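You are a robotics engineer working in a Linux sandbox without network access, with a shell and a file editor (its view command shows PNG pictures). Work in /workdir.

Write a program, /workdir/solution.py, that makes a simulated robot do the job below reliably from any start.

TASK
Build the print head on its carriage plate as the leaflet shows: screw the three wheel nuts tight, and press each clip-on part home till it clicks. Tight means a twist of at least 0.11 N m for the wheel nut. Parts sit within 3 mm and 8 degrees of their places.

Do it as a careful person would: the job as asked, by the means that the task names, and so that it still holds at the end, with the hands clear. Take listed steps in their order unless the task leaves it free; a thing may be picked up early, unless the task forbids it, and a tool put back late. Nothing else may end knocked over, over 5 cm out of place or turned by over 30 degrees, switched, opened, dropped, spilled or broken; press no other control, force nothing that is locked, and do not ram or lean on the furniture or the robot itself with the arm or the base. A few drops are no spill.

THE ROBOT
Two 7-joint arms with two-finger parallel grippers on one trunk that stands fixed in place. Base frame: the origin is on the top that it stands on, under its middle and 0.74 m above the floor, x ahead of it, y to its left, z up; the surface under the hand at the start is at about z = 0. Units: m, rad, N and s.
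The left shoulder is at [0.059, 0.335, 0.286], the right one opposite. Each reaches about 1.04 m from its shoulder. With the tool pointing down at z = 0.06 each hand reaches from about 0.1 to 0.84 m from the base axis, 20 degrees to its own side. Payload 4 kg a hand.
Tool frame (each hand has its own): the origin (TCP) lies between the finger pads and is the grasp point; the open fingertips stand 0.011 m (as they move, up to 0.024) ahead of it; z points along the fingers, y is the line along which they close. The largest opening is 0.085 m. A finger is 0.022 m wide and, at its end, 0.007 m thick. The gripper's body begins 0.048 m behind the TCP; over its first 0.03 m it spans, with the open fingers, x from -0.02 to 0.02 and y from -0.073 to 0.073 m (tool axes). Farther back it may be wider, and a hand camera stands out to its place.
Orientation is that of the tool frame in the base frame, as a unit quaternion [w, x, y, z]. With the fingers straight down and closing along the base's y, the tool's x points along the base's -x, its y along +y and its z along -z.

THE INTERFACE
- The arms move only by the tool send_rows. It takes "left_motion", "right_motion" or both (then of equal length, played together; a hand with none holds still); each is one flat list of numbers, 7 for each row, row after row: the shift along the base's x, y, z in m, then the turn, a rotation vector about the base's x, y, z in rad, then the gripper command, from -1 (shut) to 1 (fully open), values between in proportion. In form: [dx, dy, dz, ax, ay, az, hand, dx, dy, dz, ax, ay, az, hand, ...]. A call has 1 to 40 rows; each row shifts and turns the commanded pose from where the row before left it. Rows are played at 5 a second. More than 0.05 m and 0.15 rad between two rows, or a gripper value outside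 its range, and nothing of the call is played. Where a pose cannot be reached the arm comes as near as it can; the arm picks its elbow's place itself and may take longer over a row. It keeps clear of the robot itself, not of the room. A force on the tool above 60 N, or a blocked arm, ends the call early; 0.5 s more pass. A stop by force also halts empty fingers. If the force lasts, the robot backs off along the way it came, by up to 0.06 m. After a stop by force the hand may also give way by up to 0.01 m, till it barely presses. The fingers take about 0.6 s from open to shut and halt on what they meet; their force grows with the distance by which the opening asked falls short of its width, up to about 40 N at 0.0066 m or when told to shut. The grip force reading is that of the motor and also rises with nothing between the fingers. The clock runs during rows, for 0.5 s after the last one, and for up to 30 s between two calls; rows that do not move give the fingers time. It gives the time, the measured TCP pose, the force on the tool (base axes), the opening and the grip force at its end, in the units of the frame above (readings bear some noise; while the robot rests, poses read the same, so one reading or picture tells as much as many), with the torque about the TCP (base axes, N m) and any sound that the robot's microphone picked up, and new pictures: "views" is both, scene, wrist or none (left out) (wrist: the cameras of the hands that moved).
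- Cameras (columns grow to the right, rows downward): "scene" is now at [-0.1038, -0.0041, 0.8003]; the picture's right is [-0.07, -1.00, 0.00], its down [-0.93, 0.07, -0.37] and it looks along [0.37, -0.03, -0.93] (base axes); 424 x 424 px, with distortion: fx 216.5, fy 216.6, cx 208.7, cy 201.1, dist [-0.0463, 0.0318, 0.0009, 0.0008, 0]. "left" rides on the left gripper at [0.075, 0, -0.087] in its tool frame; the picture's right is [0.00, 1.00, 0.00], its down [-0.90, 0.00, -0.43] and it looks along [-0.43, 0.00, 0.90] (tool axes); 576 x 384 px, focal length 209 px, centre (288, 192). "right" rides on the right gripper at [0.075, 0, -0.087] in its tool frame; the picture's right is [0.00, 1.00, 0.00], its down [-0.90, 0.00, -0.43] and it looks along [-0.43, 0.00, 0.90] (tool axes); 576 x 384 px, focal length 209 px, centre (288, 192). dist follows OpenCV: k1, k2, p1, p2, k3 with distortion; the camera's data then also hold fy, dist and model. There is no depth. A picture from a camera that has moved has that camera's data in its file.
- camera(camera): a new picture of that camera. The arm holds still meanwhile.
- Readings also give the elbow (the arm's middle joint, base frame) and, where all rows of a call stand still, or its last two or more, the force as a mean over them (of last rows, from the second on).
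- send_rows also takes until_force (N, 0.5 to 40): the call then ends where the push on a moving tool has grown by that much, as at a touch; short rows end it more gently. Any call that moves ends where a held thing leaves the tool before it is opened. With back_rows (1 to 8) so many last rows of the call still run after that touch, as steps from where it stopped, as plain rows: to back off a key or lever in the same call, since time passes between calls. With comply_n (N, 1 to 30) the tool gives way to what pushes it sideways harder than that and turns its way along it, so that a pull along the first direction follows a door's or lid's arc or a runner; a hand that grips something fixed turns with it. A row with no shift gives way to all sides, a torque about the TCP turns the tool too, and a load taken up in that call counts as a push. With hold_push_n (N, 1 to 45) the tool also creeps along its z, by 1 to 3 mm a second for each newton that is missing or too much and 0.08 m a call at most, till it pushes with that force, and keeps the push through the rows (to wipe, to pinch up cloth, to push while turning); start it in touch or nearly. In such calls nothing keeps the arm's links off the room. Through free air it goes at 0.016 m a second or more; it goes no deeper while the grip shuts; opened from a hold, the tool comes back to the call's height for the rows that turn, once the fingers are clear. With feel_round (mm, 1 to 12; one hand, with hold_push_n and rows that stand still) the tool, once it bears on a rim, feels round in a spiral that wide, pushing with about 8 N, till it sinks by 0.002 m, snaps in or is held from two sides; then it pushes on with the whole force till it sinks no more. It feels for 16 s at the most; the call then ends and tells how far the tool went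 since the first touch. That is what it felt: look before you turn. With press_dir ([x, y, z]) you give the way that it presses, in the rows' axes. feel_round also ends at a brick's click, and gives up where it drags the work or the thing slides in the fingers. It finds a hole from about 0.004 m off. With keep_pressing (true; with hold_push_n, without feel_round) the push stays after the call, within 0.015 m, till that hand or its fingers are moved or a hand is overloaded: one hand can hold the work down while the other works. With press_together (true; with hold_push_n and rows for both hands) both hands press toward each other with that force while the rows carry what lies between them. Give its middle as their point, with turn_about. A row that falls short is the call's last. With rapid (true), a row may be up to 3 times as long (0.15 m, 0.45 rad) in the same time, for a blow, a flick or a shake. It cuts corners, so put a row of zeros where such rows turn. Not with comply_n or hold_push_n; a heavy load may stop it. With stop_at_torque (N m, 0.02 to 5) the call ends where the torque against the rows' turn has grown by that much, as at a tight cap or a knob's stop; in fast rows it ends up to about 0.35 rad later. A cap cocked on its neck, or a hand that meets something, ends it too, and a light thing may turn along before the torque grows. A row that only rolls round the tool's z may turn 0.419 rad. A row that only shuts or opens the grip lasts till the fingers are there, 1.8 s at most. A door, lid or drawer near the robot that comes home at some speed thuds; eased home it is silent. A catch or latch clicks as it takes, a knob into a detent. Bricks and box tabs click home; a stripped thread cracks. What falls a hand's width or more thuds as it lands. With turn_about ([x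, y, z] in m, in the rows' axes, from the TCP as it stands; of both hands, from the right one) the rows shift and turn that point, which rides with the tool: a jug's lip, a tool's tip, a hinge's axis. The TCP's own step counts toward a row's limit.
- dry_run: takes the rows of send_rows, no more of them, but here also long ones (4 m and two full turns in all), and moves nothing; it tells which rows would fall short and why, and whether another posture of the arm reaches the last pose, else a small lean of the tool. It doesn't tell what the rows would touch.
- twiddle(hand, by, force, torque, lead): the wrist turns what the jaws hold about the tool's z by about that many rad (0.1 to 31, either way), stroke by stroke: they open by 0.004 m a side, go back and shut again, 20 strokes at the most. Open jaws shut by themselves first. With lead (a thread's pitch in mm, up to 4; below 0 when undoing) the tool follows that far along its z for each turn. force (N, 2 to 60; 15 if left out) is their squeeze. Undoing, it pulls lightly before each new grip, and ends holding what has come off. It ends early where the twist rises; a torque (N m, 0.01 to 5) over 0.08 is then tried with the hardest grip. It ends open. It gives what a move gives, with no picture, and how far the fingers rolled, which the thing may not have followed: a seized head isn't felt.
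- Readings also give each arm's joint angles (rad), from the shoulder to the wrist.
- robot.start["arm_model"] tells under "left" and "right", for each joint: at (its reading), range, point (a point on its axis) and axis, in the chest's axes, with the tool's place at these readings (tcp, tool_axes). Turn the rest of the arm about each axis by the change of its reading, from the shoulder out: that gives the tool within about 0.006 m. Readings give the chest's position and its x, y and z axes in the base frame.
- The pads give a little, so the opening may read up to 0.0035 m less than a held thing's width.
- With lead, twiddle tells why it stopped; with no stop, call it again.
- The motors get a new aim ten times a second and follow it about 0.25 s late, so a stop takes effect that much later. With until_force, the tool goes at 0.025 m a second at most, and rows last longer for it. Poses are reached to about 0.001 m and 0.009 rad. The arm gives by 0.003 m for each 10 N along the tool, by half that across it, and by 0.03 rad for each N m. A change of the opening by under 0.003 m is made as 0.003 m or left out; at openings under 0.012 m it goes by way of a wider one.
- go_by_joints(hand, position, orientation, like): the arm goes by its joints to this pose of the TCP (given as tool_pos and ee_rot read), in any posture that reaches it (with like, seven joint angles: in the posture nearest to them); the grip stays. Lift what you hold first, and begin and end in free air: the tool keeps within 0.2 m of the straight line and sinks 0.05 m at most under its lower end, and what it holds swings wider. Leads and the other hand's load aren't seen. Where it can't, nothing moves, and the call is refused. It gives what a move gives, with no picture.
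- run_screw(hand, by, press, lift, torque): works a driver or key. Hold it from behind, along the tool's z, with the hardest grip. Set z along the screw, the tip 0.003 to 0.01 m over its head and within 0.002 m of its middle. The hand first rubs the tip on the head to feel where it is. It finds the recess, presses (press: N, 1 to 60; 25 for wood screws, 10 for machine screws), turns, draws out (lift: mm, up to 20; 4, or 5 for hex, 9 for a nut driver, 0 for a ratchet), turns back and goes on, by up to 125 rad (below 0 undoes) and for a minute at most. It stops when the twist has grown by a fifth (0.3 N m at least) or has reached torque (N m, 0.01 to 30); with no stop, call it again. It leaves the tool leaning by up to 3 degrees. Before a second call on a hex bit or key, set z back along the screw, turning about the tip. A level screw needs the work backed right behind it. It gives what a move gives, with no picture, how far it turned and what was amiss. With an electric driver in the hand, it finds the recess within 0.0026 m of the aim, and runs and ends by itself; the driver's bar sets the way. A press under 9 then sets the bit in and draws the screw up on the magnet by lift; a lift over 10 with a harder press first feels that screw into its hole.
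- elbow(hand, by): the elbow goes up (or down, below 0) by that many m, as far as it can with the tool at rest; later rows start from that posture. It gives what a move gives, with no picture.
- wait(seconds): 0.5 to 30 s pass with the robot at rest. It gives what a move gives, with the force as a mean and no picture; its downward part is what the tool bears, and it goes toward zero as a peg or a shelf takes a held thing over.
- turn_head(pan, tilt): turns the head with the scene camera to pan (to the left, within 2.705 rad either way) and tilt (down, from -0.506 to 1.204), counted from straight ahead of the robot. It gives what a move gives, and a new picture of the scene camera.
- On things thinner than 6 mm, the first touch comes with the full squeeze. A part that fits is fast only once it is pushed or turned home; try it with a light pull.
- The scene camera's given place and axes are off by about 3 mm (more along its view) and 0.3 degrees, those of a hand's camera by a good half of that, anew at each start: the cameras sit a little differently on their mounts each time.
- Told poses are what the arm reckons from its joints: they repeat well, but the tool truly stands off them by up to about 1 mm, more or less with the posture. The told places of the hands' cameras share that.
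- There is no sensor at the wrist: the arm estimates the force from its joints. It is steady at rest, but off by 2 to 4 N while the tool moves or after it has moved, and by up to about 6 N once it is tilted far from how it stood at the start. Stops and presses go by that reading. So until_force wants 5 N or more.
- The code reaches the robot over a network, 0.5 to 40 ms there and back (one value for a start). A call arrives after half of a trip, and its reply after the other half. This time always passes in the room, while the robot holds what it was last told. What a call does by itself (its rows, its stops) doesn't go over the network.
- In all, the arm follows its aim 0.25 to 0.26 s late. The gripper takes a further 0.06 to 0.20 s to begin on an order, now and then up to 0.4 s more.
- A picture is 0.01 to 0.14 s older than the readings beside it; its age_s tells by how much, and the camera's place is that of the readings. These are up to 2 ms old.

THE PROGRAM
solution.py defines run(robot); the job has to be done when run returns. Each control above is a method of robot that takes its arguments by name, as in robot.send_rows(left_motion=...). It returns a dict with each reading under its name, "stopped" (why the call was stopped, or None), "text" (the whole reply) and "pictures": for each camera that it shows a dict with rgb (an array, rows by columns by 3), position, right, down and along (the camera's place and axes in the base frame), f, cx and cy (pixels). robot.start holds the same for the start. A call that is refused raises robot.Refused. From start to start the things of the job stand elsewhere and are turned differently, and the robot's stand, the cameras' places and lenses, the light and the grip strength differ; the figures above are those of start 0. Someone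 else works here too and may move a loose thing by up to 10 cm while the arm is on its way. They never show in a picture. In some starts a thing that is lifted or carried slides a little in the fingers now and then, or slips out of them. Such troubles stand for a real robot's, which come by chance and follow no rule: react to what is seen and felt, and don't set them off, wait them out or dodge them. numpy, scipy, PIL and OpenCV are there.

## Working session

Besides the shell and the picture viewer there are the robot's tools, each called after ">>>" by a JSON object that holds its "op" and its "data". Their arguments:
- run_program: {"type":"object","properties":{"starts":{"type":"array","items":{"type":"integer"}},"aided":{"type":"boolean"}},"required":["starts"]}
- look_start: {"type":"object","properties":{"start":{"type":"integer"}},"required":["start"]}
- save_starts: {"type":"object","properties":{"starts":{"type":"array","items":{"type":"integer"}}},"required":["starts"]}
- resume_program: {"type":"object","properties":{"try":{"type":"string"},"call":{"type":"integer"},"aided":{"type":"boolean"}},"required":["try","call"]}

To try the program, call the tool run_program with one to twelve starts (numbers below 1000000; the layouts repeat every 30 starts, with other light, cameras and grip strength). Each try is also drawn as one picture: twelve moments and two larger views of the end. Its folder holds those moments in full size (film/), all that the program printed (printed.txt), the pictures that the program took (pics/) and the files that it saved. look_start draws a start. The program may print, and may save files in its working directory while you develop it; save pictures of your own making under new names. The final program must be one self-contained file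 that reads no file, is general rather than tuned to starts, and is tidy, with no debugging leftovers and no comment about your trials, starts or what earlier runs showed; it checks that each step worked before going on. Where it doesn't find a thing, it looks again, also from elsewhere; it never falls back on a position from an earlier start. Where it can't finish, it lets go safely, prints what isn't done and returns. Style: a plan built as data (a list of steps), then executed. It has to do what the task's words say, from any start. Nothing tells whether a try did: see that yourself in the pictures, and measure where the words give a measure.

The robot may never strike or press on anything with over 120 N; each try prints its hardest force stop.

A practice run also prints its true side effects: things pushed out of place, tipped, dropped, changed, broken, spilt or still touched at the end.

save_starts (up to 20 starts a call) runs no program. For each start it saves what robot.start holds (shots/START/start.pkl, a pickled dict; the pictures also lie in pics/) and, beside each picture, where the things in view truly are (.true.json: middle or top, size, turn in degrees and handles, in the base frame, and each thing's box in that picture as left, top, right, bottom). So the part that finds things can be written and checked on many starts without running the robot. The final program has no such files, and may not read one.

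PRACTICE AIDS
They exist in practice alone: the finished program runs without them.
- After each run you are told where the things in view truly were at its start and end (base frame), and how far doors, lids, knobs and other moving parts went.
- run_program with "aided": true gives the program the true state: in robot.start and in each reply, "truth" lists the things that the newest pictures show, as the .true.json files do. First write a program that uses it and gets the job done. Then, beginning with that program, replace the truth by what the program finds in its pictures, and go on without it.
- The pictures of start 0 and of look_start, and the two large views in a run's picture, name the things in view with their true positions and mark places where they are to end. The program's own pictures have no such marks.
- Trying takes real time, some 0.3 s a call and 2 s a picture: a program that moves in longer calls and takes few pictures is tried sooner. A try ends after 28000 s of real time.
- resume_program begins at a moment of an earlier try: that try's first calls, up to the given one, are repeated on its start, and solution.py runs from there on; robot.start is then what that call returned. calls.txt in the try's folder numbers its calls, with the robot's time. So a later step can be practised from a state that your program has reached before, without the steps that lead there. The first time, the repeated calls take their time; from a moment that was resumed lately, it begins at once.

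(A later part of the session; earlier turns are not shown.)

```bash
cd /workdir; cat src/d_find.py
```

```text
# ---------------------------------------------------------------- finding things by their paints and outlines

# Ranges of hue (degrees), saturation and brightness (1 is the table's).
PAINTS = {"red": (-16, 17, 0.34, 2, 0.2, 9), "orange": (17, 35, 0.53, 2, 0.45, 9), "yellow": (37, 60, 0.52, 2, 0.5, 9),
          "green": (65, 135, 0.3, 2, 0.15, 9), "teal": (125, 193, 0.22, 2, 0.2, 9), "blue": (194, 235, 0.22, 2, 0.25, 9),
          "purple": (255, 340, 0.25, 2, 0.05, 9), "wood": (20, 62, 0.15, 0.6, 0.7, 9), "black": (-99, 399, -1, 2, -1, 0.68),
          "white": (-99, 399, -1, 0.27, 0.7, 9), "metal": (-99, 399, -1, 0.33, 0.4, 9), "grey": (-99, 399, -1, 0.2, 0.72, 1.5),
          "shade": (-99, 399, -1, 0.55, -1, 0.75)}
SIDE_PAINTS = {"grey": "shade"}
PATCH_COLOURS = np.array([(0, 0, 0), (1, 1, 0), (1, 0, 1), (0, 1, 1), (1, 0, 0), (0, 1, 0), (0, 0, 1), (1, 1, 1)] * 2, np.float32)


def table_colour(views):
    pixels = np.concatenate([view.image[:220:4, ::4].reshape(-1, 3) for view in views])
    top = pixels.max(1)
    return np.median(pixels[(top - pixels.min(1) < 0.22 * top) & (top > 50) & (top < 235)], axis=0)


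def edge_field(image):
    """Strength and direction of an image's edges, as vectors at the double angle."""
    across, down = (cv2.Sobel(image, cv2.CV_32F, *order, scale=1 / 8) for order in ((1, 0), (0, 1)))
    total = np.ones((1, 3), np.float32)
    return cv2.merge([cv2.transform(across * across - down * down, total), cv2.transform(2 * across * down, total)])


def fill(image, pixels, value):
    cv2.fillConvexPoly(image, cv2.convexHull(np.round(16 * pixels).astype(np.int32)), value, shift=4)


class Layers:
    """What the search reads from a picture: where it is clear of the hand, its edges and its paints."""

    def __init__(self, view):
        self.paints = {}
        self.hsv = cv2.cvtColor(view.image / view.arm.table_colour, cv2.COLOR_RGB2HSV)
        self.clear = np.pad(np.ones(view.size[::-1] - 4, np.float32), 2)
        for solid, frame in view.blinds:
            for piece in solid.pieces:
                corners = apply(frame, piece.corners)
                if apply(inverse(view.camera), corners)[:, 2].min() > 0.005:
                    fill(self.clear, view.project(corners), 0)
        self.clear = cv2.erode(self.clear, np.ones((3, 3)))
        edges = edge_field(np.log(view.image + 40))
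        self.edges = cv2.split(edges * (self.clear / (norm(edges) + 0.055 ** 2))[..., None])

    def paint(self, name):
        if name not in self.paints:
            ranges, share = np.reshape(PAINTS[name], (3, 2)).tolist(), self.clear
            hue, *others = cv2.split(self.hsv)
            hue = hue - 360 * (hue > 340 + ranges[0][1]).astype(np.float32) if name == "red" else hue
            for values, (low, high), softness in zip([hue, *others], ranges, (6, 0.12, 0.2)):
                share = share * np.clip(np.minimum(values - low, high - values) / softness + 0.5, 0, 1)
            self.paints[name] = share
        return self.paints[name]


def patches(view, shape, frame):
    """The shape as the view would show it, from far to near: pixels around each patch, its paint, if it is lit."""
    eye, up, found = apply(inverse(frame), view.camera[:3, 3]), frame[2, :3], []
    for hull, paint in sorted(zip(shape.hulls, shape.paints), key=lambda pair: -norm(pair[0].points.mean(0) - eye)):
        pixels = view.project(apply(frame, hull.points))
        lit = (hull.equations[:, :3] @ up > 0.8) & (hull.equations @ np.r_[eye, 1] > 0)
        found.append((pixels, SIDE_PAINTS.get(paint, paint), False))
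        if lit.any() and np.ptp(hull.equations[lit, :3], axis=0).max() < 0.1:
            found.append((pixels[hull.simplices[lit].ravel()], paint, True))
    return found + [(view.project(apply(frame, mark.line)), mark.paint, True) for mark in shape.marks
                    if mark.paint and mark.normal @ (eye - mark.line[0]) > 0]


def likeness(view, kind, frame, reach=1):
    """How well the picture shows the part there, give or take so many pixels: a score up to 1, the part's
    clear area in pixels, and the best shift."""
    layers, drawn = view.layers, patches(view, kind.shape, frame)
    pixels = np.vstack([patch[0] for patch in drawn])
    corner, size = np.floor(pixels.min(0)) - 4, np.ceil(np.ptp(pixels, axis=0)).astype(int) + 10
    if size.max() > 250 or (corner + size < 0).any() or (corner > view.size).any():
        return 0.0, 0.0, np.zeros(2)

    def window(layer, margin):
        return cv2.getRectSubPix(layer, tuple((size + 2 * margin).tolist()), tuple(corner + (size - 1) / 2))

    def mean_over(layer, weights):
        return cv2.matchTemplate(window(layer, reach), weights, cv2.TM_CCORR) / (np.abs(weights).sum() + 1e-6)

    looks, stencil = list(dict.fromkeys(patch[1:] for patch in drawn)), np.zeros(size[::-1], np.uint8)
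    for patch in drawn:
        fill(stencil, patch[0] - corner, looks.index(patch[1:]) + 1)
    clear = window(layers.clear, 0)
    area = float(clear[stencil > 0].sum())
    if area < 0.45 * np.count_nonzero(stencil):
        return 0.0, 0.0, np.zeros(2)

    logs, weights = 0, 0
    for paint in {paint for paint, _ in looks} - {"any", "hollow"}:
        mask = clear * np.array([False] + [paint == other for other, _ in looks])[stencil]
        logs = logs + np.sqrt(mask.sum()) * np.log(0.1 + 0.9 * mean_over(layers.paint(paint), mask).clip(0))
        weights += np.sqrt(mask.sum())
    score = np.exp(logs / (weights + 1e-6))
    if kind.paint not in ("grey", "white"):
        near, far = (cv2.dilate(stencil, np.ones((width, width))) > 0 for width in (3, 9))
        score *= 1 - 0.8 * mean_over(layers.paint(kind.paint), clear * (far & ~near))
    lines = edge_field(cv2.GaussianBlur(PATCH_COLOURS[stencil], (0, 0), 0.6)) * clear[..., None]
    score *= np.clip(sum(mean_over(layers.edges[k], lines[..., k].copy()) * np.abs(lines[..., k]).sum() for k in (0, 1))
                     / (norm(lines).sum() + 1e-6), 0, 1)
    _, best, _, where = cv2.minMaxLoc(score)
    return best, area, np.array(where) - reach


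def hollow_evidence(view, mark, frame, by_rim):
    """From 1, if a hollow shows where the mark has it, to -1, if that face is plain; 0 if it is out of sight.

    A hollow is dark or, if light falls into it, at least has a sharp rim at both ends."""
    middle = mark.line[:-1].mean(0)
    rim, way = (mark.line[1:] + mark.line[:-1]) / 2 - middle, apply(inverse(frame), view.camera[:3, 3]) - middle
    outer, facing = rim + 1.4 * MM * unit(rim), unit(way) @ mark.normal
    if facing < 0.28 or norm(way) > 0.35 or not view.shows(apply(frame, middle + outer)).all():
        return 0.0

    def light(lines):
        return np.log(view.sample(view.project(apply(frame, middle + np.array(lines)))).max(2) + 5)

    evidence = (np.percentile(light([outer]), 35) - np.percentile(light([0.4 * rim]), 60)) / 0.15 - 1
    if by_rim:
        end = rim[np.abs(unit(rim) @ way).argmin()]
        line, aside = end + MM * np.arange(-2, 1.1, 0.5)[:, None] * unit(end), 1.2 * MM * np.cross(mark.normal, unit(end))
        profiles = sum(light([line + k * aside, k * aside - line]) for k in (-1, 0, 1)) / 3
        steps = np.abs(profiles[:, 2:] - profiles[:, :-2]).max(1) + 1e-3
        evidence = max(evidence, np.log(steps / 0.055).mean() / 0.6)
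    return min(1, 2 * facing) * np.clip(evidence, -1, 1)


def grille_evidence(view, frame):
    """Near 1 if the guard's grille shows at the height where the frame has it, else near 0."""
    gaps, bars = np.log(view.sample(view.project(apply(frame, GRILLE))) + 20).reshape(2, 2, -1, 3).mean((0, 2))
    return min(1, norm(bars - gaps) / 0.4)


def score_of(views, kind, frame):
    """How well the pictures together show the part there."""
    scores, areas, _ = zip(*(likeness(view, kind, frame) for view in views))
    return np.average(scores, weights=np.add(areas, 1e-6))


def level_grid(step):
    """Points on the table top, as far as the arms reach."""
    x, y = np.meshgrid(np.arange(0, 0.62, step), np.arange(-0.6, 0.6, step), indexing="ij")
    return np.dstack([x, y, np.full_like(x, PLATE_TOP)])


def find_board(views):
    """The rough frame of the wooden board with the pale plate on it, or None."""
    step = 4 * MM
    grid = level_grid(step)
    wood, seen = 0, 0
    for view in views:
        pixels, weight = view.project(grid), norm(grid - view.camera[:3, 3]) ** -3
        wood = wood + weight * view.sample(pixels, view.layers.paint("wood"))
        seen = seen + weight * view.sample(pixels, view.layers.clear)
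    wood = np.pad((2 * wood - seen) / (seen + 1), 60).astype(np.float32)
    offsets = step * np.dstack([*np.mgrid[-102:103, -102:103], np.zeros((205, 205))])
    found = []
    for yaw in np.radians(np.arange(0, 360, 3)):
        gaps = BOARD.gaps(offsets.reshape(-1, 3) @ turn(yaw * UP) - 4 * MM * UP)
        pattern = np.select([gaps[:, -1] < MM, gaps[:, 0] < MM, gaps[:, 0] < 20 * MM], [-3, 1, -2]).astype(np.float32)
        _, best, _, where = cv2.minMaxLoc(cv2.matchTemplate(wood, pattern.reshape(205, 205), cv2.TM_CCORR))
        found.append((best / np.abs(pattern).sum(), yaw, grid[0, 0] + step * np.array([where[1] + 42, where[0] + 42, 0])))
    score, yaw, place = max(found, key=lambda entry: entry[0])
    return pose(place) @ spin(z=yaw) if score > 0.5 else None


def ground(board, points):
    """The height of the board, or else of the table, under each point."""
    local, height = apply(inverse(board), points), np.zeros(len(points))
    for piece in BOARD.pieces:
        low, high = piece.corners.min(0) + 0.8 * MM, piece.corners.max(0) - 0.8 * MM * (1 - UP)
        over = ((local[:, :2] > low[:2]) & (local[:, :2] < high[:2])).all(1)
        height[over] = np.maximum(height[over], PLATE_TOP + high[2])
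    return height


def on_plate(board, points):
    """Whether any of the points is over the plate or its jig."""
    return BOARD.gaps(apply(inverse(board), points) * (1, 1, 0) - 2 * MM * UP)[:, -1].min() < MM


def behind_leaflet(board, points):
    """How far each point lies behind the leaflet's face."""
    local = apply(inverse(board), points)
    return (local[..., 1] - LEAFLET_FOOT - LEAFLET_LEAN * points[..., 2]) / np.hypot(1, LEAFLET_LEAN)


def rests(kind):
    """Turns that lay a part on each of its different sides, the upright one first."""
    sides = [(0, 0), (0, 1)] + [(2, 0)] * (not kind.two_sided) + [(1, 0)] * (kind.turns in (1, 2))
    return [spin(x * np.pi / 2, y * np.pi / 2) for x, y in sides + [(-1, 0), (0, -1)] * (kind.turns == 1)]


def laid_level(shape, frame, board):
    """The frame in its nearest way of lying, on the ground that most of the shape lies over."""
    upward = frame[:3, :3] @ shape.ups[(shape.ups @ frame[2, :3]).argmax()]
    frame = turned_about(frame, apply(frame, shape.middle), turn(unit(np.cross(upward, UP)) * np.arccos(min(1, upward[2]))))
    height = np.percentile(ground(board, apply(frame, shape.cloud[::5])), 40, method="lower")
    return shift(z=height - apply(frame, shape.corners)[:, 2].min()) @ frame


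def settled(shape, frame, board):
    """The frame after the shape has sunk and tipped as far as the ground lets it."""
    points, middle = apply(frame, np.vstack([shape.corners, shape.cloud])), apply(frame, shape.middle)
    rise, x, y = linprog([1, 0, 0], -np.c_[np.ones(len(points)), (points - middle)[:, :2]],
                         points[:, 2] - ground(board, points), bounds=[(None, None), (-0.35, 0.35), (-0.35, 0.35)]).x
    return shift(z=rise) @ turned_about(frame, middle, turn([y, -x, 0]))


@dataclass(eq=False)
class Part:
    kind: Kind
    frame: np.ndarray
    score: float
    fallen: bool = False        # whether it may lie in any way and on anything

    def __post_init__(self):
        if self.kind.two_sided and self.frame[2, 2] < -0.7:
            self.frame = self.frame @ turned_about(np.eye(4), self.kind.shape.middle, turn([np.pi, 0, 0]))

    @property
    def place(self):
        return apply(self.frame, self.kind.shape.middle)

    def overlaps(self, other):
        return other.kind.shape.gaps(apply(inverse(other.frame), self.place[None])).min() < 4 * MM or norm(self.place - other.place) < 9 * MM


def nearest(views, kind, frame, solids=()):
    """The views that show most of the part, the nearest first."""
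    shape, place = kind.shape, apply(frame, kind.shape.middle)
    return sorted((view for view in views if view.shows(apply(frame, shape.cloud[::9]), solids).mean() > 0.6),
                  key=lambda view: norm(view.camera[:3, 3] - place))[:6]


def judged(views, kind, frame, score, fallen=False):
    """The part in that frame or in a twin of it, whichever its details bear out, with the score adjusted for them
    and for lying the right way up."""
    def evidence(frame):
        hollows = sum(hollow_evidence(view, mark, frame, bool(kind.twins))
                      for view in views for mark in kind.shape.marks if mark.paint == "hollow")
        return hollows + sum(grille_evidence(view, frame) for view in views if kind is GUARD)

    frame = max([frame, *(frame @ twin for twin in kind.twins)], key=lambda frame: evidence(frame) + 0.45 * (frame[2, 2] > 0.7))
    return Part(kind, frame, score * (1 + 0.25 * np.clip(evidence(frame), -1, 1) - 0.1 * (frame[2, 2] < 0.98)), fallen)


def measured(views, kind, frame, board):
    """The part, fitted to the nearest pictures of it: lying level or, if that fits better, tipped."""
    shape, every = kind.shape, nearest(views, kind, frame)
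    views = every[:3]
    if not views:
        return Part(kind, frame, 0.0)
    level = laid_level(shape, frame, board)
    level = fit(views, shape, level, spread((4, 4, 0.1), (0.1, 0.1, 8)), (3, 2, 1.5), level=True)
    options, tipped = [(level, 0.0)], settled(shape, level, board)
    if norm(twist_between(level, tipped) * [1, 1, 1, 0.03, 0.03, 0.03]) > 1.5 * MM:
        options += [(fit(views, shape, start, spread((4, 4, 2), 8), (5, 4, 3, 2, 1.5), level=True), 0.025)
                    for start in (frame, tipped)]
    score, frame = max(((score_of(views, kind, option) - oddness, option) for option, oddness in options), key=lambda entry: entry[0])
    return judged(every, kind, frame, score)


def promise(view, kind, board, grid, paint):
    """How much each point of a level grid looks like the part, by its paint and by edges in several
    directions, and how well the view shows that point."""
    pixels, layers, ahead = view.project(grid), view.layers, behind_leaflet(board, grid) < 0
    width = np.sort(np.ptp(kind.painted, axis=0))[1] / 3 / norm(grid[0, 1] - grid[0, 0])
    clear, paint, edges, across, aslant = (cv2.GaussianBlur(view.sample(pixels, layer) * ahead, (0, 0), width)
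                                           for layer in (layers.clear, paint, np.hypot(*layers.edges), *layers.edges))
    return (np.sqrt(paint) * (edges - np.hypot(across, aslant)),
            clear * np.minimum(1, 0.28 / norm(grid - view.camera[:3, 3])) ** 2)


def seeds(views, kind, board):
    """Spots where the part may lie on the ground, as (view, pixel, point); first those that most pictures agree on."""
    found, total, weights = [], 0, 1e-3
    grid = level_grid(2.5 * MM) + (kind.painted[:, 2].mean() - 4 * MM) * UP
    for view in views:
        strength, weight = promise(view, kind, board, grid, view.layers.paint(kind.paint))
        highest = cv2.dilate(strength, np.ones((7, 7)))
        peaks = np.argwhere((strength >= highest) & (strength > 0.05) & (weight > 0.1))
        found += [(strength[at] * weight[at], at, view, view.project(grid[at])) for at in map(tuple, peaks)]
        total, weights = total + weight * highest, weights + weight
    found.sort(key=lambda seed: -np.sqrt(seed[0]) * total[seed[1]] / weights[seed[1]])
    return [(view, pixel, grid[at]) for _, at, view, pixel in found]


def slope_under(board, point, radius):
    """The turn that lays something this wide along the ground, as where it lies across the board's edge."""
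    offsets = np.vstack([circle(share * radius, 0) for share in (0.3, 0.6, 0.9)])
    _, x, y = np.linalg.lstsq(np.c_[np.ones(len(offsets)), offsets[:, :2]], ground(board, point + offsets), rcond=None)[0]
    return np.clip([y, -x, 0], -0.3, 0.3)


def part_at(views, view, pixel, kind, board, enough=1.0):
    """The pose in which the part best explains the spot of paint at that pixel.

    Its other sides are not tried once one of them scores enough."""
    shape, painted, guesses = kind.shape, kind.spot, []
    point = view.on_level(pixel, PLATE_TOP)
    reach = int(np.ceil((4 * MM + 0.4 * shape.radius) * view.focal / norm(point - view.camera[:3, 3])))
    slope = slope_under(board, point, shape.radius)
    for rest in rests(kind):
        rest = laid_level(shape, pose(point) @ rest @ pose(-painted), board)
        turns = kind.turns if abs(rest[2, 2]) > 0.7 else 1
        for tilt in [0 * slope] + [slope] * int(norm(slope) > 0.1 and shape.radius > 20 * MM):
            spot, tries = view.on_level(pixel, apply(rest, painted)[2] + 0.015 * norm(tilt)), []
            for yaw in np.radians(range(0, 360 // turns if turns else 1, 12 if turns > 1 else 15)):
                frame = pose(spot, turn(tilt) @ turn(yaw * UP) @ rest[:3, :3]) @ pose(-painted)
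                score, _, pixels = likeness(view, kind, frame, reach)
                tries.append((score, pose(view.on_level(pixel + pixels, spot[2]) - spot) @ frame))
            guesses += sorted(tries, key=lambda entry: -entry[0])[:3]
        best = max(score for score, _ in guesses)
        if best < 0.12 or best > enough:
            break
    parts = [measured(views, kind, frame, board) for score, frame in guesses if score > max(0.2, 0.8 * best)]
    return max(parts, key=lambda part: part.score, default=None)


SURE = 0.3      # the least score of a part that is really there


def search(views, kind, board, known, wanted):
    """Up to so many parts of that kind which lie beside the plate, other than the known ones."""
    tried, parts = [], []
    for view, pixel, point in seeds(views, kind, board):
        sure = [part for part in parts if part.score > SURE + 0.08]
        if len(sure) >= wanted or len(tried) >= 10 + 2 * wanted:
            break
        line = np.array([view.on_level(pixel, height) for height in np.arange(0.003, 0.06, 0.005)])
        if (sum(norm(point - other) < 15 * MM for other in tried) > 1
                or BOARD.gaps(apply(inverse(board), line))[:, -1].min() < 3 * MM
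                or any(part.kind.shape.gaps(apply(inverse(part.frame), line)).min() < MM for part in known + sure)):
            continue
        tried.append(point)
        part = part_at(views, view, pixel, kind, board, SURE + 0.12)
        if part and part.score > SURE and not any(part.overlaps(other) for other in known):
            ranked = sorted(parts + [part], key=lambda part: -part.score)
            parts = [part for k, part in enumerate(ranked) if not any(part.overlaps(other) for other in ranked[:k])]
    return parts[:wanted]


# ---------------------------------------------------------------- finding a part that has fallen onto other things

def unexplained(view, paint, solids):
    """Where the view has that paint, apart from the known solids that have it."""
    free = np.ones(view.size[::-1], np.uint8)
    for solid, frame in solids:
        for piece in solid.pieces:
            corners = apply(frame, piece.corners)
            if piece.paint == paint and apply(inverse(view.camera), corners)[:, 2].min() > 0.02:
                fill(free, view.project(corners), 0)
    return view.layers.paint(paint) * cv2.erode(free, np.ones((3, 3)))


def spots(views, kind, board, solids):
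    """Points at any height where the pictures agree on something like the part, the likeliest first."""
    paints, found = [unexplained(view, kind.paint, solids) for view in views], []
    for height in np.arange(-8, 52, 6) * MM:
        grid = level_grid(3 * MM) + height * UP
        strengths, weights = np.moveaxis([promise(view, kind, board, grid, paint) for view, paint in zip(views, paints)], 1, 0)
        agreed = (weights * np.sqrt(strengths.clip(0))).sum(0) / (weights.sum(0) + 0.5)
        peaks = (agreed >= cv2.dilate(agreed, np.ones((5, 5)))) & (agreed > 0.15)
        found += zip(agreed[peaks], grid[peaks])
    points = []
    for _, point in sorted(found, key=lambda entry: -entry[0]):
        if all(norm((point - other) * (1, 1, 0.4)) > 15 * MM for other in points):
            points.append(point)
    return points


@lru_cache(maxsize=None)
def tumbles(kind):
    """Turns, 18 degrees apart, that lean the part in every way."""
    turns = []
    for tilt in np.radians(range(0, 91 if kind.two_sided else 181, 18)):
        count = max(1, round(20 * np.sin(tilt) / (kind.turns or 20)))
        yaws = 20 if np.sin(tilt) > 0.1 else 20 // (kind.turns or 20)
        turns += [spin(z=np.pi * yaw / 10) @ spin(y=tilt) @ spin(z=2 * np.pi * roll / count / (kind.turns or 1))
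                  for yaw in range(yaws) for roll in range(count)]
    return turns


def meeting(views, pixels, weights, guess):
    """The point near the guess where the rays through the views' pixels meet."""
    ways = [unit(view.ray(pixel)) for view, pixel in zip(views, pixels)]
    across = [weight * (np.eye(3) - np.outer(way, way)) for way, weight in zip(ways, weights)]
    pull = sum(matrix @ (view.camera[:3, 3] - guess) for matrix, view in zip(across, views))
    return guess + np.linalg.solve(sum(across) + 0.002 * np.eye(3), pull)


def propped(views, kind, frame, board, solids):
    """The part, fitted freely to the pictures. It scores less if nothing is near to bear it, or if it cuts into something."""
    shape, views = kind.shape, nearest(views, kind, frame, solids)[:4]
    if len(views) < 2:
        return Part(kind, frame, 0.0)
    frame = fit(views, shape, frame, spread(5, 12), (6, 5, 4, 3, 2, 1.5, 1.5), solids)
    points = apply(frame, shape.cloud[::3])
    gaps = np.min([solid.gaps(apply(inverse(there), points)).min(1) for solid, there in solids], axis=0)
    buried = np.clip(-np.minimum(gaps, points[:, 2] - ground(board, points)) / MM - 1.5, 0, 1).mean()
    borne = 1.0 if on_plate(board, points) else 0.92 if gaps.min() < 3 * MM else 0.7
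    return judged(views, kind, frame, score_of(views, kind, frame) * (borne - 2 * buried), True)


def propped_at(views, kind, point, board, solids):
    """The pose, leaning any way, in which the part best explains the paint around that point."""
    def paint_at(view):
        return view.sample(view.project(point + 0.3 * kind.shape.radius * np.array([SIDES])), view.layers.paint(kind.paint)).mean()

    near = sorted((view for view in views if view.shows(point[None])[0]), key=lambda view: norm(view.camera[:3, 3] - point))
    near = sorted(near[:5], key=lambda view: -paint_at(view))[:4]
    tries = [(pose(point) @ tumble @ pose(-kind.spot), [], []) for tumble in tumbles(kind)]
    for view, keep in zip(near, (300, 100, 50, 30)):
        reach = int(np.ceil((4 * MM + 0.3 * kind.shape.radius) * view.focal / norm(point - view.camera[:3, 3])))
        for frame, scores, pixels in tries:
            score, _, offset = likeness(view, kind, frame, reach)
            scores.append(score)
            pixels.append(view.project(point) + offset)
        tries = sorted(tries, key=lambda entry: -sum(entry[1]))[:keep]
    parts = [propped(views, kind, pose(meeting(near, pixels, scores, point) - point) @ frame, board, solids)
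             for frame, scores, pixels in tries[:16] if len(near) > 1 and np.mean(scores) > 0.1]
    return max(parts, key=lambda part: part.score, default=None)


def search_propped(views, kind, board, solids):
    """The best part of that kind which the pictures show besides the known solids, or None."""
    parts = []
    for point in spots(views, kind, board, solids)[:6]:
        part = propped_at(views, kind, point, board, solids)
        if part and part.score > SURE:
            parts.append(part)
            if part.score > SURE + 0.12:
                break
    return max(parts, key=lambda part: part.score, default=None)


def confirmed(views, part, board, others, solids, enough):
    """The part as the pictures show it near its known pose. Unless it lies plainly on the ground, it may be propped."""
    kind, spot = part.kind, apply(part.frame, part.kind.spot)
    found = [measured(views, kind, part.frame, board)]
    found += [part_at(views, view, view.project(spot), kind, board, enough) for view in views if view.shows(spot[None])[0]]
    found = [seen for seen in found if seen and not any(seen.overlaps(other) for other in others)]
    if len(views) > 1 and (part.fallen or all(seen.score < SURE + 0.1 for seen in found)):
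        found += [propped(views, kind, part.frame, board, solids), propped_at(views, kind, spot, board, solids)]
    return max(filter(None, found), key=lambda seen: seen.score, default=Part(kind, part.frame, 0.0))
```

```bash
cd /workdir; cat src/e_arm.py src/f_grasp.py
```

```text
# ---------------------------------------------------------------- the arms

DOWN = pose(rotation=np.diag([-1.0, 1.0, -1.0]))
WIDEST = 0.085
HEADROOM = 0.072        # hands and what they hold travel this high, over everything on the board
GIVE = 0.38 * MM        # how far the arm yields along the tool for each newton


def pointing_down(x, y, z, yaw):
    """The tool upright; its camera stands on the side that the yaw points away from."""
    return shift(x, y, z) @ spin(z=yaw) @ DOWN


class Chain:
    """Kinematics of one arm, kept to postures with the elbow straight up."""

    def __init__(self, model, chest):
        self.rest = np.array(model["at"])
        self.points, self.axes = np.array(model["point"]) + chest, unit(np.array(model["axis"]))
        self.low, self.high = np.array(model["range"]).T
        self.tool = pose(np.array(model["tcp"]) + chest, Rotation.from_matrix(np.array(model["tool_axes"]).T).as_matrix())
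        self.shoulder = self.points[1]
        self.wrist_length = (self.tool[:3, 3] - self.points[5]) @ self.tool[:3, 2]

    def forward(self, joints):
        """The tool's pose, and a point and the direction of each joint's axis."""
        rotation, offset, points, axes = np.eye(3), np.zeros(3), [], []
        for point, axis, step in zip(self.points, self.axes, turn(self.axes * (joints - self.rest)[:, None])):
            points.append(rotation @ point + offset)
            axes.append(rotation @ axis)
            rotation, offset = rotation @ step, offset + rotation @ (point - step @ point)
        return pose(offset, rotation) @ self.tool, np.array(points), np.array(axes)

    def bearing(self, tool):
        wrist = tool[:3, 3] - self.wrist_length * tool[:3, 2] - self.shoulder
        return np.arctan2(wrist[1], wrist[0])

    def _settle(self, tool, joints):
        for _ in range(25):
            reached, points, axes = self.forward(joints)
            miss = np.r_[tool[:3, 3] - reached[:3, 3], 0.3 * turn_of(tool @ inverse(reached)), -0.3 * joints[2]]
            if np.abs(miss).max() < 5e-4:
                return wrap(joints)
            slopes = np.vstack([np.cross(axes, reached[:3, 3] - points).T, 0.3 * axes.T, 0.3 * np.eye(7)[2]])
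            step = np.linalg.solve(slopes.T @ slopes + 1e-4 * np.eye(7), slopes.T @ miss)
            joints = joints + step / max(1, np.abs(step).max() / 0.6)
        return None

    def solve(self, tool, margin=0.04):
        """Joint angles for a pose of the tool, or None."""
        joints = np.array([self.bearing(tool) * self.axes[0, 2], 0.6, 0, 1.8, 0, 0.8, 0])
        reached = self.forward(joints)[0]
        axes = reached[:3, :3].T @ tool[:3, :3]
        joints[6] = np.arctan2(axes[1, 0] - axes[0, 1], axes[0, 0] + axes[1, 1]) * np.sign(self.axes[6] @ self.tool[:3, 2])
        joints = self._settle(tool, joints)
        if joints is not None and abs(joints[4]) > np.pi / 2:
            joints = wrap(joints * [1, 1, 1, 1, 1, -1, 1] + np.pi * np.array([0, 0, 0, 0, 1, 0, 1]))
        if joints is None or (joints < self.low + margin).any() or (joints > self.high - margin).any():
            return None
        return joints


class Arm:
    """One arm with its gripper and camera."""

    def __init__(self, robot, side):
        self.robot, self.side, self.reply = robot, side, robot.start
        models, chest = robot.start["arm_model"], np.array(robot.start["chest position"])
        self.chain = Chain(models[side], chest)
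        self.sign = np.sign(self.chain.shoulder[1])
        self.feet = [pose((chest + point) * (1 - UP)) for point in (*(model["point"][0] for model in models.values()), 0)]
        self.park = pointing_down(0.37, 0.42 * self.sign, 0.18, np.pi)
        self.aim, self.asked, self.clicks = self.tool, WIDEST, 0
        self.load = np.zeros((0, 3))    # the corners of what it holds, in the tool's frame
        self.trim = np.eye(4)           # how its camera sits on the mount
        self.middles = [0.0]            # the y at which its camera has seen the middle between the pads
        self.board = None               # the board's frame, as this arm reckons it
        self.table_colour = None

    def reading(self, name):
        return np.array(self.reply[f"{self.side}_{name}"])

    @property
    def tool(self):
        w, x, y, z = self.reading("ee_rot")
        return pose(self.reading("tool_pos"), Rotation.from_quat([x, y, z, w]).as_matrix())

    @property
    def opening(self):
        return float(self.reading("grip_width"))

    @property
    def push(self):
        return self.reading("ft_force")[2]

    @property
    def corners(self):
        """Those of the hand and its load, in the tool's frame."""
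        return np.vstack([hand_solid(0, True).corners, hand_solid(85).corners, self.load])

    def is_at(self, goal, distance=3 * MM, angle=0.05):
        miss = twist_between(goal, self.tool)
        return norm(miss[:3]) < distance and norm(miss[3:]) < angle

    def call(self, control, **arguments):
        self.reply = getattr(self.robot, control)(**arguments)
        self.aim = self.tool
        self.clicks += self.reply["text"].count("snap")
        return self.reply["stopped"]

    def send(self, steps, **options):
        rows = np.c_[steps, np.full(len(steps), 2 * self.asked / WIDEST - 1)]
        return self.call("send_rows", **{f"{self.side}_motion": rows.ravel().tolist()}, **options)

    def look(self):
        return View(self.robot.camera(camera=self.side)["pictures"][self.side], self)

    def follow(self, path, opening=None, pace=0.04, **options):
        """Sends the tool through the poses; tells why it stopped early, or None.

        Rows count from the commanded pose, which `aim` keeps track of. The next move makes up for a large
        miss; small ones come from friction in the joints, and are mostly left alone.
        """
        self.asked = self.asked if opening is None else min(opening, WIDEST)
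        steps = []
        for start, end in zip([self.aim, *path], path):
            step = np.r_[end[:3, 3] - start[:3, 3], turn_of(end @ inverse(start))]
            count = max(1, int(np.ceil(max(norm(step[:3]) / pace, norm(step[3:]) / 0.145))))
            steps += [step / count] * count
        for first in range(0, len(steps), 40):
            stopped = self.send(steps[first:first + 40], **options)
            if stopped:
                return stopped
        miss = twist_between(path[-1], self.tool).reshape(2, 3)
        trust = 1 - 0.8 * np.minimum(1, np.array([MM, 0.012]) / (norm(miss) + 1e-9))
        self.aim = twisted(path[-1], (trust[:, None] * miss).ravel() * (self.push < 6))
        return None

    def grip(self, opening):
        self.follow([self.aim], opening)

    def touch(self, depth):
        """Goes down till it meets something, by the depth at most."""
        if not self.follow([shift(z=-depth) @ self.aim], pace=3 * MM, until_force=8):
            self.ease()

    def press(self, force, stages):
        """From a touch, presses down in stages till something clicks or the force is reached."""
        clicks = self.clicks
        for _ in range(stages):
            lacking = min(force - self.push, 25)
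            if self.clicks > clicks or lacking < 3 or self.follow([shift(z=-GIVE * lacking) @ self.aim], pace=3 * MM):
                break
        self.ease()

    def ease(self):
        """Takes the load off the tool."""
        self.follow([shift(z=self.tool[2, 3] - self.aim[2, 3]) @ self.aim], pace=6 * MM)

    def lower(self, goal):
        """Comes down to the goal, the last of the way upright, ready to stop at a touch; tells whether it got there."""
        for force in (8, 10):
            over = [shift(z=0.02) @ goal] * bool(self.aim[2, 3] > goal[2, 3] + 0.025)
            if not self.follow([*over, goal], pace=5 * MM, until_force=force) or self.is_at(goal):
                break
        return self.is_at(goal)

    def raised(self, tool):
        """The pose, moved up and away from the robot's columns till the hand and its load are clear."""
        move = UP * max(0, HEADROOM - apply(tool, self.corners)[:, 2].min())
        for foot in self.feet:
            out = (tool[:3, 3] - foot[:3, 3]) * (1 - UP)
            move = move + unit(out) * max(0, 0.115 - norm(out))
        return pose(move) @ tool

    def freed(self, tool):
        """The raised pose, drawn back from the leaflet as well."""
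        tool = self.raised(tool)
        if self.board is None:
            return tool
        return pose(-self.board[:3, 1] * max(0, behind_leaflet(self.board, apply(tool, self.corners)).max() + 0.012)) @ tool

    def route(self, start, goal):
        """Poses from start to goal on a straight line, turning as the joints would."""
        first, last = self.reading("joint angles"), self.chain.solve(goal)
        if last is None:
            return [goal]
        count = np.ceil(max(1, norm(goal[:3, 3] - start[:3, 3]) / 0.035, np.abs(last - first).max() / 0.1))
        path = []
        for share in np.arange(1, count) / count:
            swung = self.chain.forward(first + share * (last - first))[0]
            step = pose(start[:3, 3] + share * (goal[:3, 3] - start[:3, 3]), swung[:3, :3])
            out = (step[:3, 3] - self.chain.wrist_length * step[:3, 2] - self.chain.shoulder)[:2]
            step[:2, 3] += unit(out) * max(0, min(0.29, norm(out) + 0.6 * min(share, 1 - share)) - norm(out))
            step[:3, :3] = turn((self.chain.bearing(step) - self.chain.bearing(swung)) * UP) @ step[:3, :3]
            path.append(self.freed(step))
        return path + [goal]

    def rise(self):
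        """Goes up till it is clear, at first straight. Empty fingers that come off a part may stop it once."""
        for _ in range(1 if len(self.load) else 2):
            top = self.raised(self.aim)
            height = top[2, 3] - self.aim[2, 3]
            stopped = self.follow([shift(z=min(height, 0.019)) @ self.aim, top], pace=0.02) if height > 3 * MM else None
        return stopped

    def travel(self, goal, opening=None):
        """Goes straight up, across and, if the goal is low, straight down to it."""
        above = self.freed(goal)
        return self.rise() or self.follow([*self.route(self.aim, above), above, goal], opening)

    def swing_home(self):
        """Goes to its parking place by the joints, which also sets the elbow straight up."""
        x, y, z, w = Rotation.from_matrix(self.park[:3, :3]).as_quat().tolist()
        try:
            self.call("go_by_joints", hand=self.side, position=self.park[:3, 3].tolist(), orientation=[w, x, y, z],
                      like=self.chain.solve(self.park).tolist())
        except self.robot.Refused:
            self.travel(self.park)

    def go_home(self):
        if not self.is_at(self.park, 0.02, 0.2):
            self.travel(self.park)
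        if abs(self.reading("joint angles")[2]) > 0.5:
            self.swing_home()


# ---------------------------------------------------------------- choosing how to take a part

FIXTURES = np.vstack([BOARD.cloud[BOARD.cloud[:, 2] > -3.5 * MM], PLATE.cloud])
ROBOT_SKIN = MM * np.vstack([circle(58 if z < 180 else 85, z) for z in range(0, 400, 12)])
LEANS = np.radians(np.arange(-60, 61, 7.5))
# Ways to vary a grip, with their costs: along the pads, deeper, and by how much wider the fingers come down.
VARIANTS = sorted(((slide / 7) ** 2 + cost + (wider < 12), MM * slide, MM * deeper, MM * wider)
                  for slide in (0, 4, -4, 7.5, -7.5, 11, -11) for wider in (12, 6)
                  for deeper, cost in ((0, 0), (3, 0.6), (-1.2, 0.5), (-2.5, 1.5)))


def side_up(frame):
    return int(np.argmax(np.dot(SIDES, frame[2, :3])))


def stands(kind, up):
    """Whether the part stays lying with that side up."""
    corners = kind.shape.corners - kind.shape.cloud.mean(0)
    heights = corners @ up
    feet = corners[heights < heights.min() + 1.2 * MM]
    return not kind.turns or all((feet @ side).max() > -0.15 * heights.min() for side in SIDES if side @ up == 0)


@lru_cache(maxsize=None)
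def turns_to_upright(kind):
    """For each side that may be up, how many quarter turns about its handles set the part upright."""
    axes = [handle.axis for handle in kind.handles] + [SIDES[2]] * (kind.turns in (0, 4))
    counts = np.array([0 if up[2] > 0 or up[2] and kind.two_sided else 9 for up in SIDES])
    for _, start, end in product(range(3), range(6), range(6)):
        if any(abs(axis @ np.cross(SIDES[start], SIDES[end])) > 0.5 for axis in axes) and (
                counts[end] == 0 or stands(kind, SIDES[end])):
            counts[start] = min(counts[start], counts[end] + 1)
    return counts


@dataclass
class Grasp:
    arm: Arm
    part: Part
    handle: Handle
    tool: np.ndarray
    hold: np.ndarray            # the part's frame in the tool's
    opening: float
    lying: np.ndarray           # how it will lie when it is set down; None if it goes straight to its seat
    cost: float

    @property
    def direct(self):
        return self.lying is None


class Surroundings:
    """What a hand has to keep clear of."""

    def __init__(self, board, arms, parts):
        self.board, self.arms = board, arms
        self.cloud = np.vstack([apply(board, FIXTURES), *(apply(part.frame, part.kind.shape.cloud) for part in parts),
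                                *(apply(foot, ROBOT_SKIN) for foot in arms[0].feet)])

    def room(self, tool, openings):
        """The least gap around the hand at these openings. Heights are known best, so the ground counts as farther."""
        local = apply(inverse(tool), self.cloud)
        local = local[(np.abs(local[:, :2]) < 0.11).all(1) & (local[:, 2] < 0.04)]
        gaps = []
        for opening in openings:
            hand = hand_solid(round(opening / MM), True)
            corners = apply(tool, hand.corners)
            gaps += [hand.gaps(local).min(initial=1), (corners[:, 2] - ground(self.board, corners)).min() * 3,
                     -behind_leaflet(self.board, corners).max() - 2 * MM,
                     0.56 - np.abs(apply(inverse(self.board), corners)[:, 0]).max()]
        return min(gaps)

    def strain(self, arm, tool):
        """How awkward the pose is for the arm; infinite if it is out of reach or too near the rest of the robot."""
        joints = arm.chain.solve(tool)
        if joints is None:
            return np.inf
        _, points, _ = arm.chain.forward(joints)
        limb = np.vstack([np.linspace(points[3], points[5], 8), np.linspace(points[5], tool[:3, 3], 4)[1:3]])[:, :2]
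        other, = (other for other in self.arms if other is not arm)
        posts = [(arm.feet[-1][:2, 3], 0.105), (other.chain.shoulder[:2], 0.15), (other.park[:2, 3], 0.18)]
        gap = min(norm(limb - post).min() - keep for post, keep in posts)
        if gap < 0:
            return np.inf
        return 60 * max(0, 0.04 - gap) + 6 * max(0, 0.35 - joints[5]) + 6 * max(0, abs(joints[6]) - 2.7)


def roll_of(arm, tool):
    """About how far the arm's last joint is turned from its middle."""
    across = tool[:3, 1]
    return wrap(np.arctan2(across[1], across[0]) + np.pi / 2 - arm.chain.bearing(tool))


def fall_of(kind, lying, hold, opening):
    """From how high a held part has to be let go, lying like that, for the hand to keep off the ground."""
    hand = apply(lying @ inverse(hold), hand_solid(round(opening / MM), True).corners)
    return max(0, apply(lying, kind.shape.corners)[:, 2].min() + MM - hand[:, 2].min())


# A way to bring the fingers round a part: the frame that the part has once they are shut, the tool with its
# TCP at the handle, and how the part will lie when it is set down (None if it goes straight to its seat).
Approach = namedtuple("Approach", "cost handle frame tool lying")


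def equivalents(part):
    count = part.kind.turns or 24
    return [part.frame @ spin(z=2 * np.pi * k / count) for k in range(count)]


def direct_approaches(part):
    handle = part.kind.handles[0]
    if part.frame[2, 2] > np.cos(np.radians(2.5)):
        for frame, across in product(equivalents(part), (handle.axis, -handle.axis)):
            yield Approach(0, handle, frame, frame @ pose(handle.point, np.c_[np.cross(UP, across), across, -UP]), None)


def other_approaches(part, board):
    """Those that only move the part, or turn it a quarter turn nearer to upright. The fingers may come a little
    askew and square it up as they shut."""
    kind, counts = part.kind, turns_to_upright(part.kind)
    askew = (0, 0.28, -0.28) if kind.turns else (0,)
    for frame, (index, handle), side, yaw in product(equivalents(part), enumerate(kind.handles), (1, -1), askew):
        frame = turned_about(frame, apply(frame, handle.point), turn(yaw * UP))
        across = side * frame[:3, :3] @ handle.axis
        twice = side < 0 and kind.turns != 1 and not handle.axis[2]
        if twice or abs(across[2]) > (0.6 if kind.turns or frame[2, 2] > 0.7 else 0.135):
            continue
        ahead = unit(across[2] * across - UP)
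        tool = pose(apply(frame, handle.point), np.c_[np.cross(across, ahead), across, ahead])
        for quarters in (0, 1, -1):
            turned = pose(rotation=turn(quarters * np.pi / 2 * across)) @ frame
            left = counts[side_up(turned)]
            if quarters == 0 or left < counts[side_up(frame)] and (left == 0 or stands(kind, SIDES[side_up(turned)])):
                lying = laid_level(kind.shape, turned, board)
                for lean in LEANS[np.abs(LEANS + quarters * np.pi / 2) < 1.05]:
                    cost = 12 * left + index + 2 * abs(lean) + 10 * abs(yaw) + 8 * across[2] ** 2
                    yield Approach(cost, handle, frame, tool @ spin(y=lean), lying)


def cheapest_grasp(part, approaches, seat, around, failures, limit):
    """The cheapest grasp from these approaches that is clear of everything and costs less than the limit, or None."""
    shape, options, best = part.kind.shape, [], None
    for arm in around.arms:
        present, idle = roll_of(arm, arm.aim), arm.is_at(arm.park, 0.02, 0.2)
        for approach in approaches:
            tool, roll = approach.tool, roll_of(arm, approach.tool)
            seated = 0 if seat is None else roll_of(arm, seat @ inverse(approach.frame) @ tool)
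            cost = approach.cost + 0.25 * (abs(roll - seated) + abs(roll - present)) + 0.3 * abs(seated)
            cost += 10 * max(0, -arm.sign * tool[1, 3]) + 0.7 * idle
            cost += sum(3 for other, failed in failures if other is arm and norm(failed[:3, 3] - tool[:3, 3]) < 0.04
                        and np.trace(failed[:3, :3].T @ tool[:3, :3]) > 2.88)
            options.append((cost, arm, approach))

    for cost, arm, (_, handle, frame, tool, lying) in sorted(options, key=lambda option: option[0]):
        middle = tool @ shift(z=handle.depth - fingertip(handle.width))
        for stop in [middle, arm.freed(middle)] + ([] if seat is None else [seat @ inverse(frame) @ middle]):
            cost += around.strain(arm, stop) if cost < limit else 0
        for extra, slide, deeper, wider in VARIANTS:
            if cost + extra >= limit:
                break
            tool, openings = middle @ shift(x=slide, z=deeper), (handle.width + wider, handle.width + 2 * MM)
            hold = inverse(tool) @ frame
            fall = 0 if lying is None else fall_of(part.kind, lying, hold, handle.width)
            if fall > 7 * MM or abs(slide) > 8 * MM and not part.kind.turns or any(
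                    hand_solid(round(opening / MM), True).gaps(apply(inverse(tool) @ there, shape.cloud)).min() < 0.3 * MM
                    for opening, there in zip(openings, (part.frame, frame))):
                continue
            room = around.room(tool, openings)
            total = cost + extra + max(0, 4 - room / MM) + 0.4 * fall / MM
            if room > MM and total < limit and (seat is None or around.room(seat @ inverse(hold), openings) > 0.5 * MM):
                best, limit = Grasp(arm, part, handle, tool, hold, openings[0], lying, total), total
    return best


def best_grasp(part, seat, around, failures, detour):
    """The best way to take the part straight to the seat or, at the extra cost of a detour, to set it down where
    it lies better; None if there is neither."""
    direct = None if seat is None else cheapest_grasp(part, list(direct_approaches(part)), seat, around, failures, np.inf)
    if direct and direct.cost <= detour:
        return direct
    others = [approach._replace(cost=approach.cost + detour) for approach in other_approaches(part, around.board)]
    return cheapest_grasp(part, others, None, around, failures, direct.cost if direct else np.inf) or direct


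def landing(grasp, around):
    """The tool's pose for setting the held part down on a free spot of the board, or None."""
    arm, kind, options = grasp.arm, grasp.part.kind, []
    spots = apply(around.board, [(x, y, 0) for x in np.arange(-0.3, 0.31, 0.02) for y in np.arange(-0.06, 0.13, 0.02)])
    low = around.cloud[around.cloud[:, 2] < 0.06][::2, :2]
    free = np.array([norm(low - spot[:2]).min() for spot in spots]) - kind.shape.radius
    costs = 150 * np.maximum(0, 0.04 - free) + 20 * np.abs(norm(spots[:, :2] - arm.chain.shoulder[:2]) - 0.39)
    costs += 10 * np.maximum(0, 0.1 - arm.sign * spots[:, 1])
    lying = grasp.tool @ grasp.hold if grasp.direct else grasp.lying
    fall = fall_of(kind, lying, grasp.hold, grasp.handle.width)
    for index, yaw in product(np.argsort(costs)[:10], np.radians(range(0, 360, 20))):
        frame = pose(spots[index], turn(yaw * UP) @ lying[:3, :3]) @ pose(-kind.shape.middle)
        tool = shift(z=fall) @ laid_level(kind.shape, frame, around.board) @ inverse(grasp.hold)
        options.append((costs[index] + 0.4 * abs(roll_of(arm, tool) - roll_of(arm, arm.aim)), tool))
    best, least = None, np.inf
    for cost, tool in sorted(options, key=lambda option: option[0]):
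        if cost < least and around.room(shift(z=3 * MM) @ tool, [grasp.opening]) > 4 * MM:
            cost += around.strain(arm, tool) + around.strain(arm, arm.freed(tool))
            best, least = (tool, cost) if cost < least else (best, least)
    return best


def viewpoints(arm, frame, point, distance, around):
    """Poses from which the arm's camera sees the point aslant, from as many of the frame's sides as it can."""
    axis = frame[:3, np.abs(frame[2, :3]).argmin()]
    tangent, found = unit(np.cross(UP, point - arm.chain.shoulder)), []
    for yaw in np.arctan2(axis[1], axis[0]) + np.pi / 2 * np.arange(4):
        for lean, aside in product((0, 0.3, -0.3, 0.6, 0.8), (0, 0.4, -0.4)):
            tool = arm.freed(pose(point, turn(lean * tangent) @ turn((yaw + aside) * UP)) @ DOWN @ shift(x=0.025, z=-distance))
            if around.strain(arm, tool) < 2 and around.room(tool, [WIDEST]) > 0.01:
                found.append(tool)
                break
    found.sort(key=lambda tool: roll_of(arm, tool))
    return found if roll_of(arm, arm.aim) < 0 else found[::-1]
```

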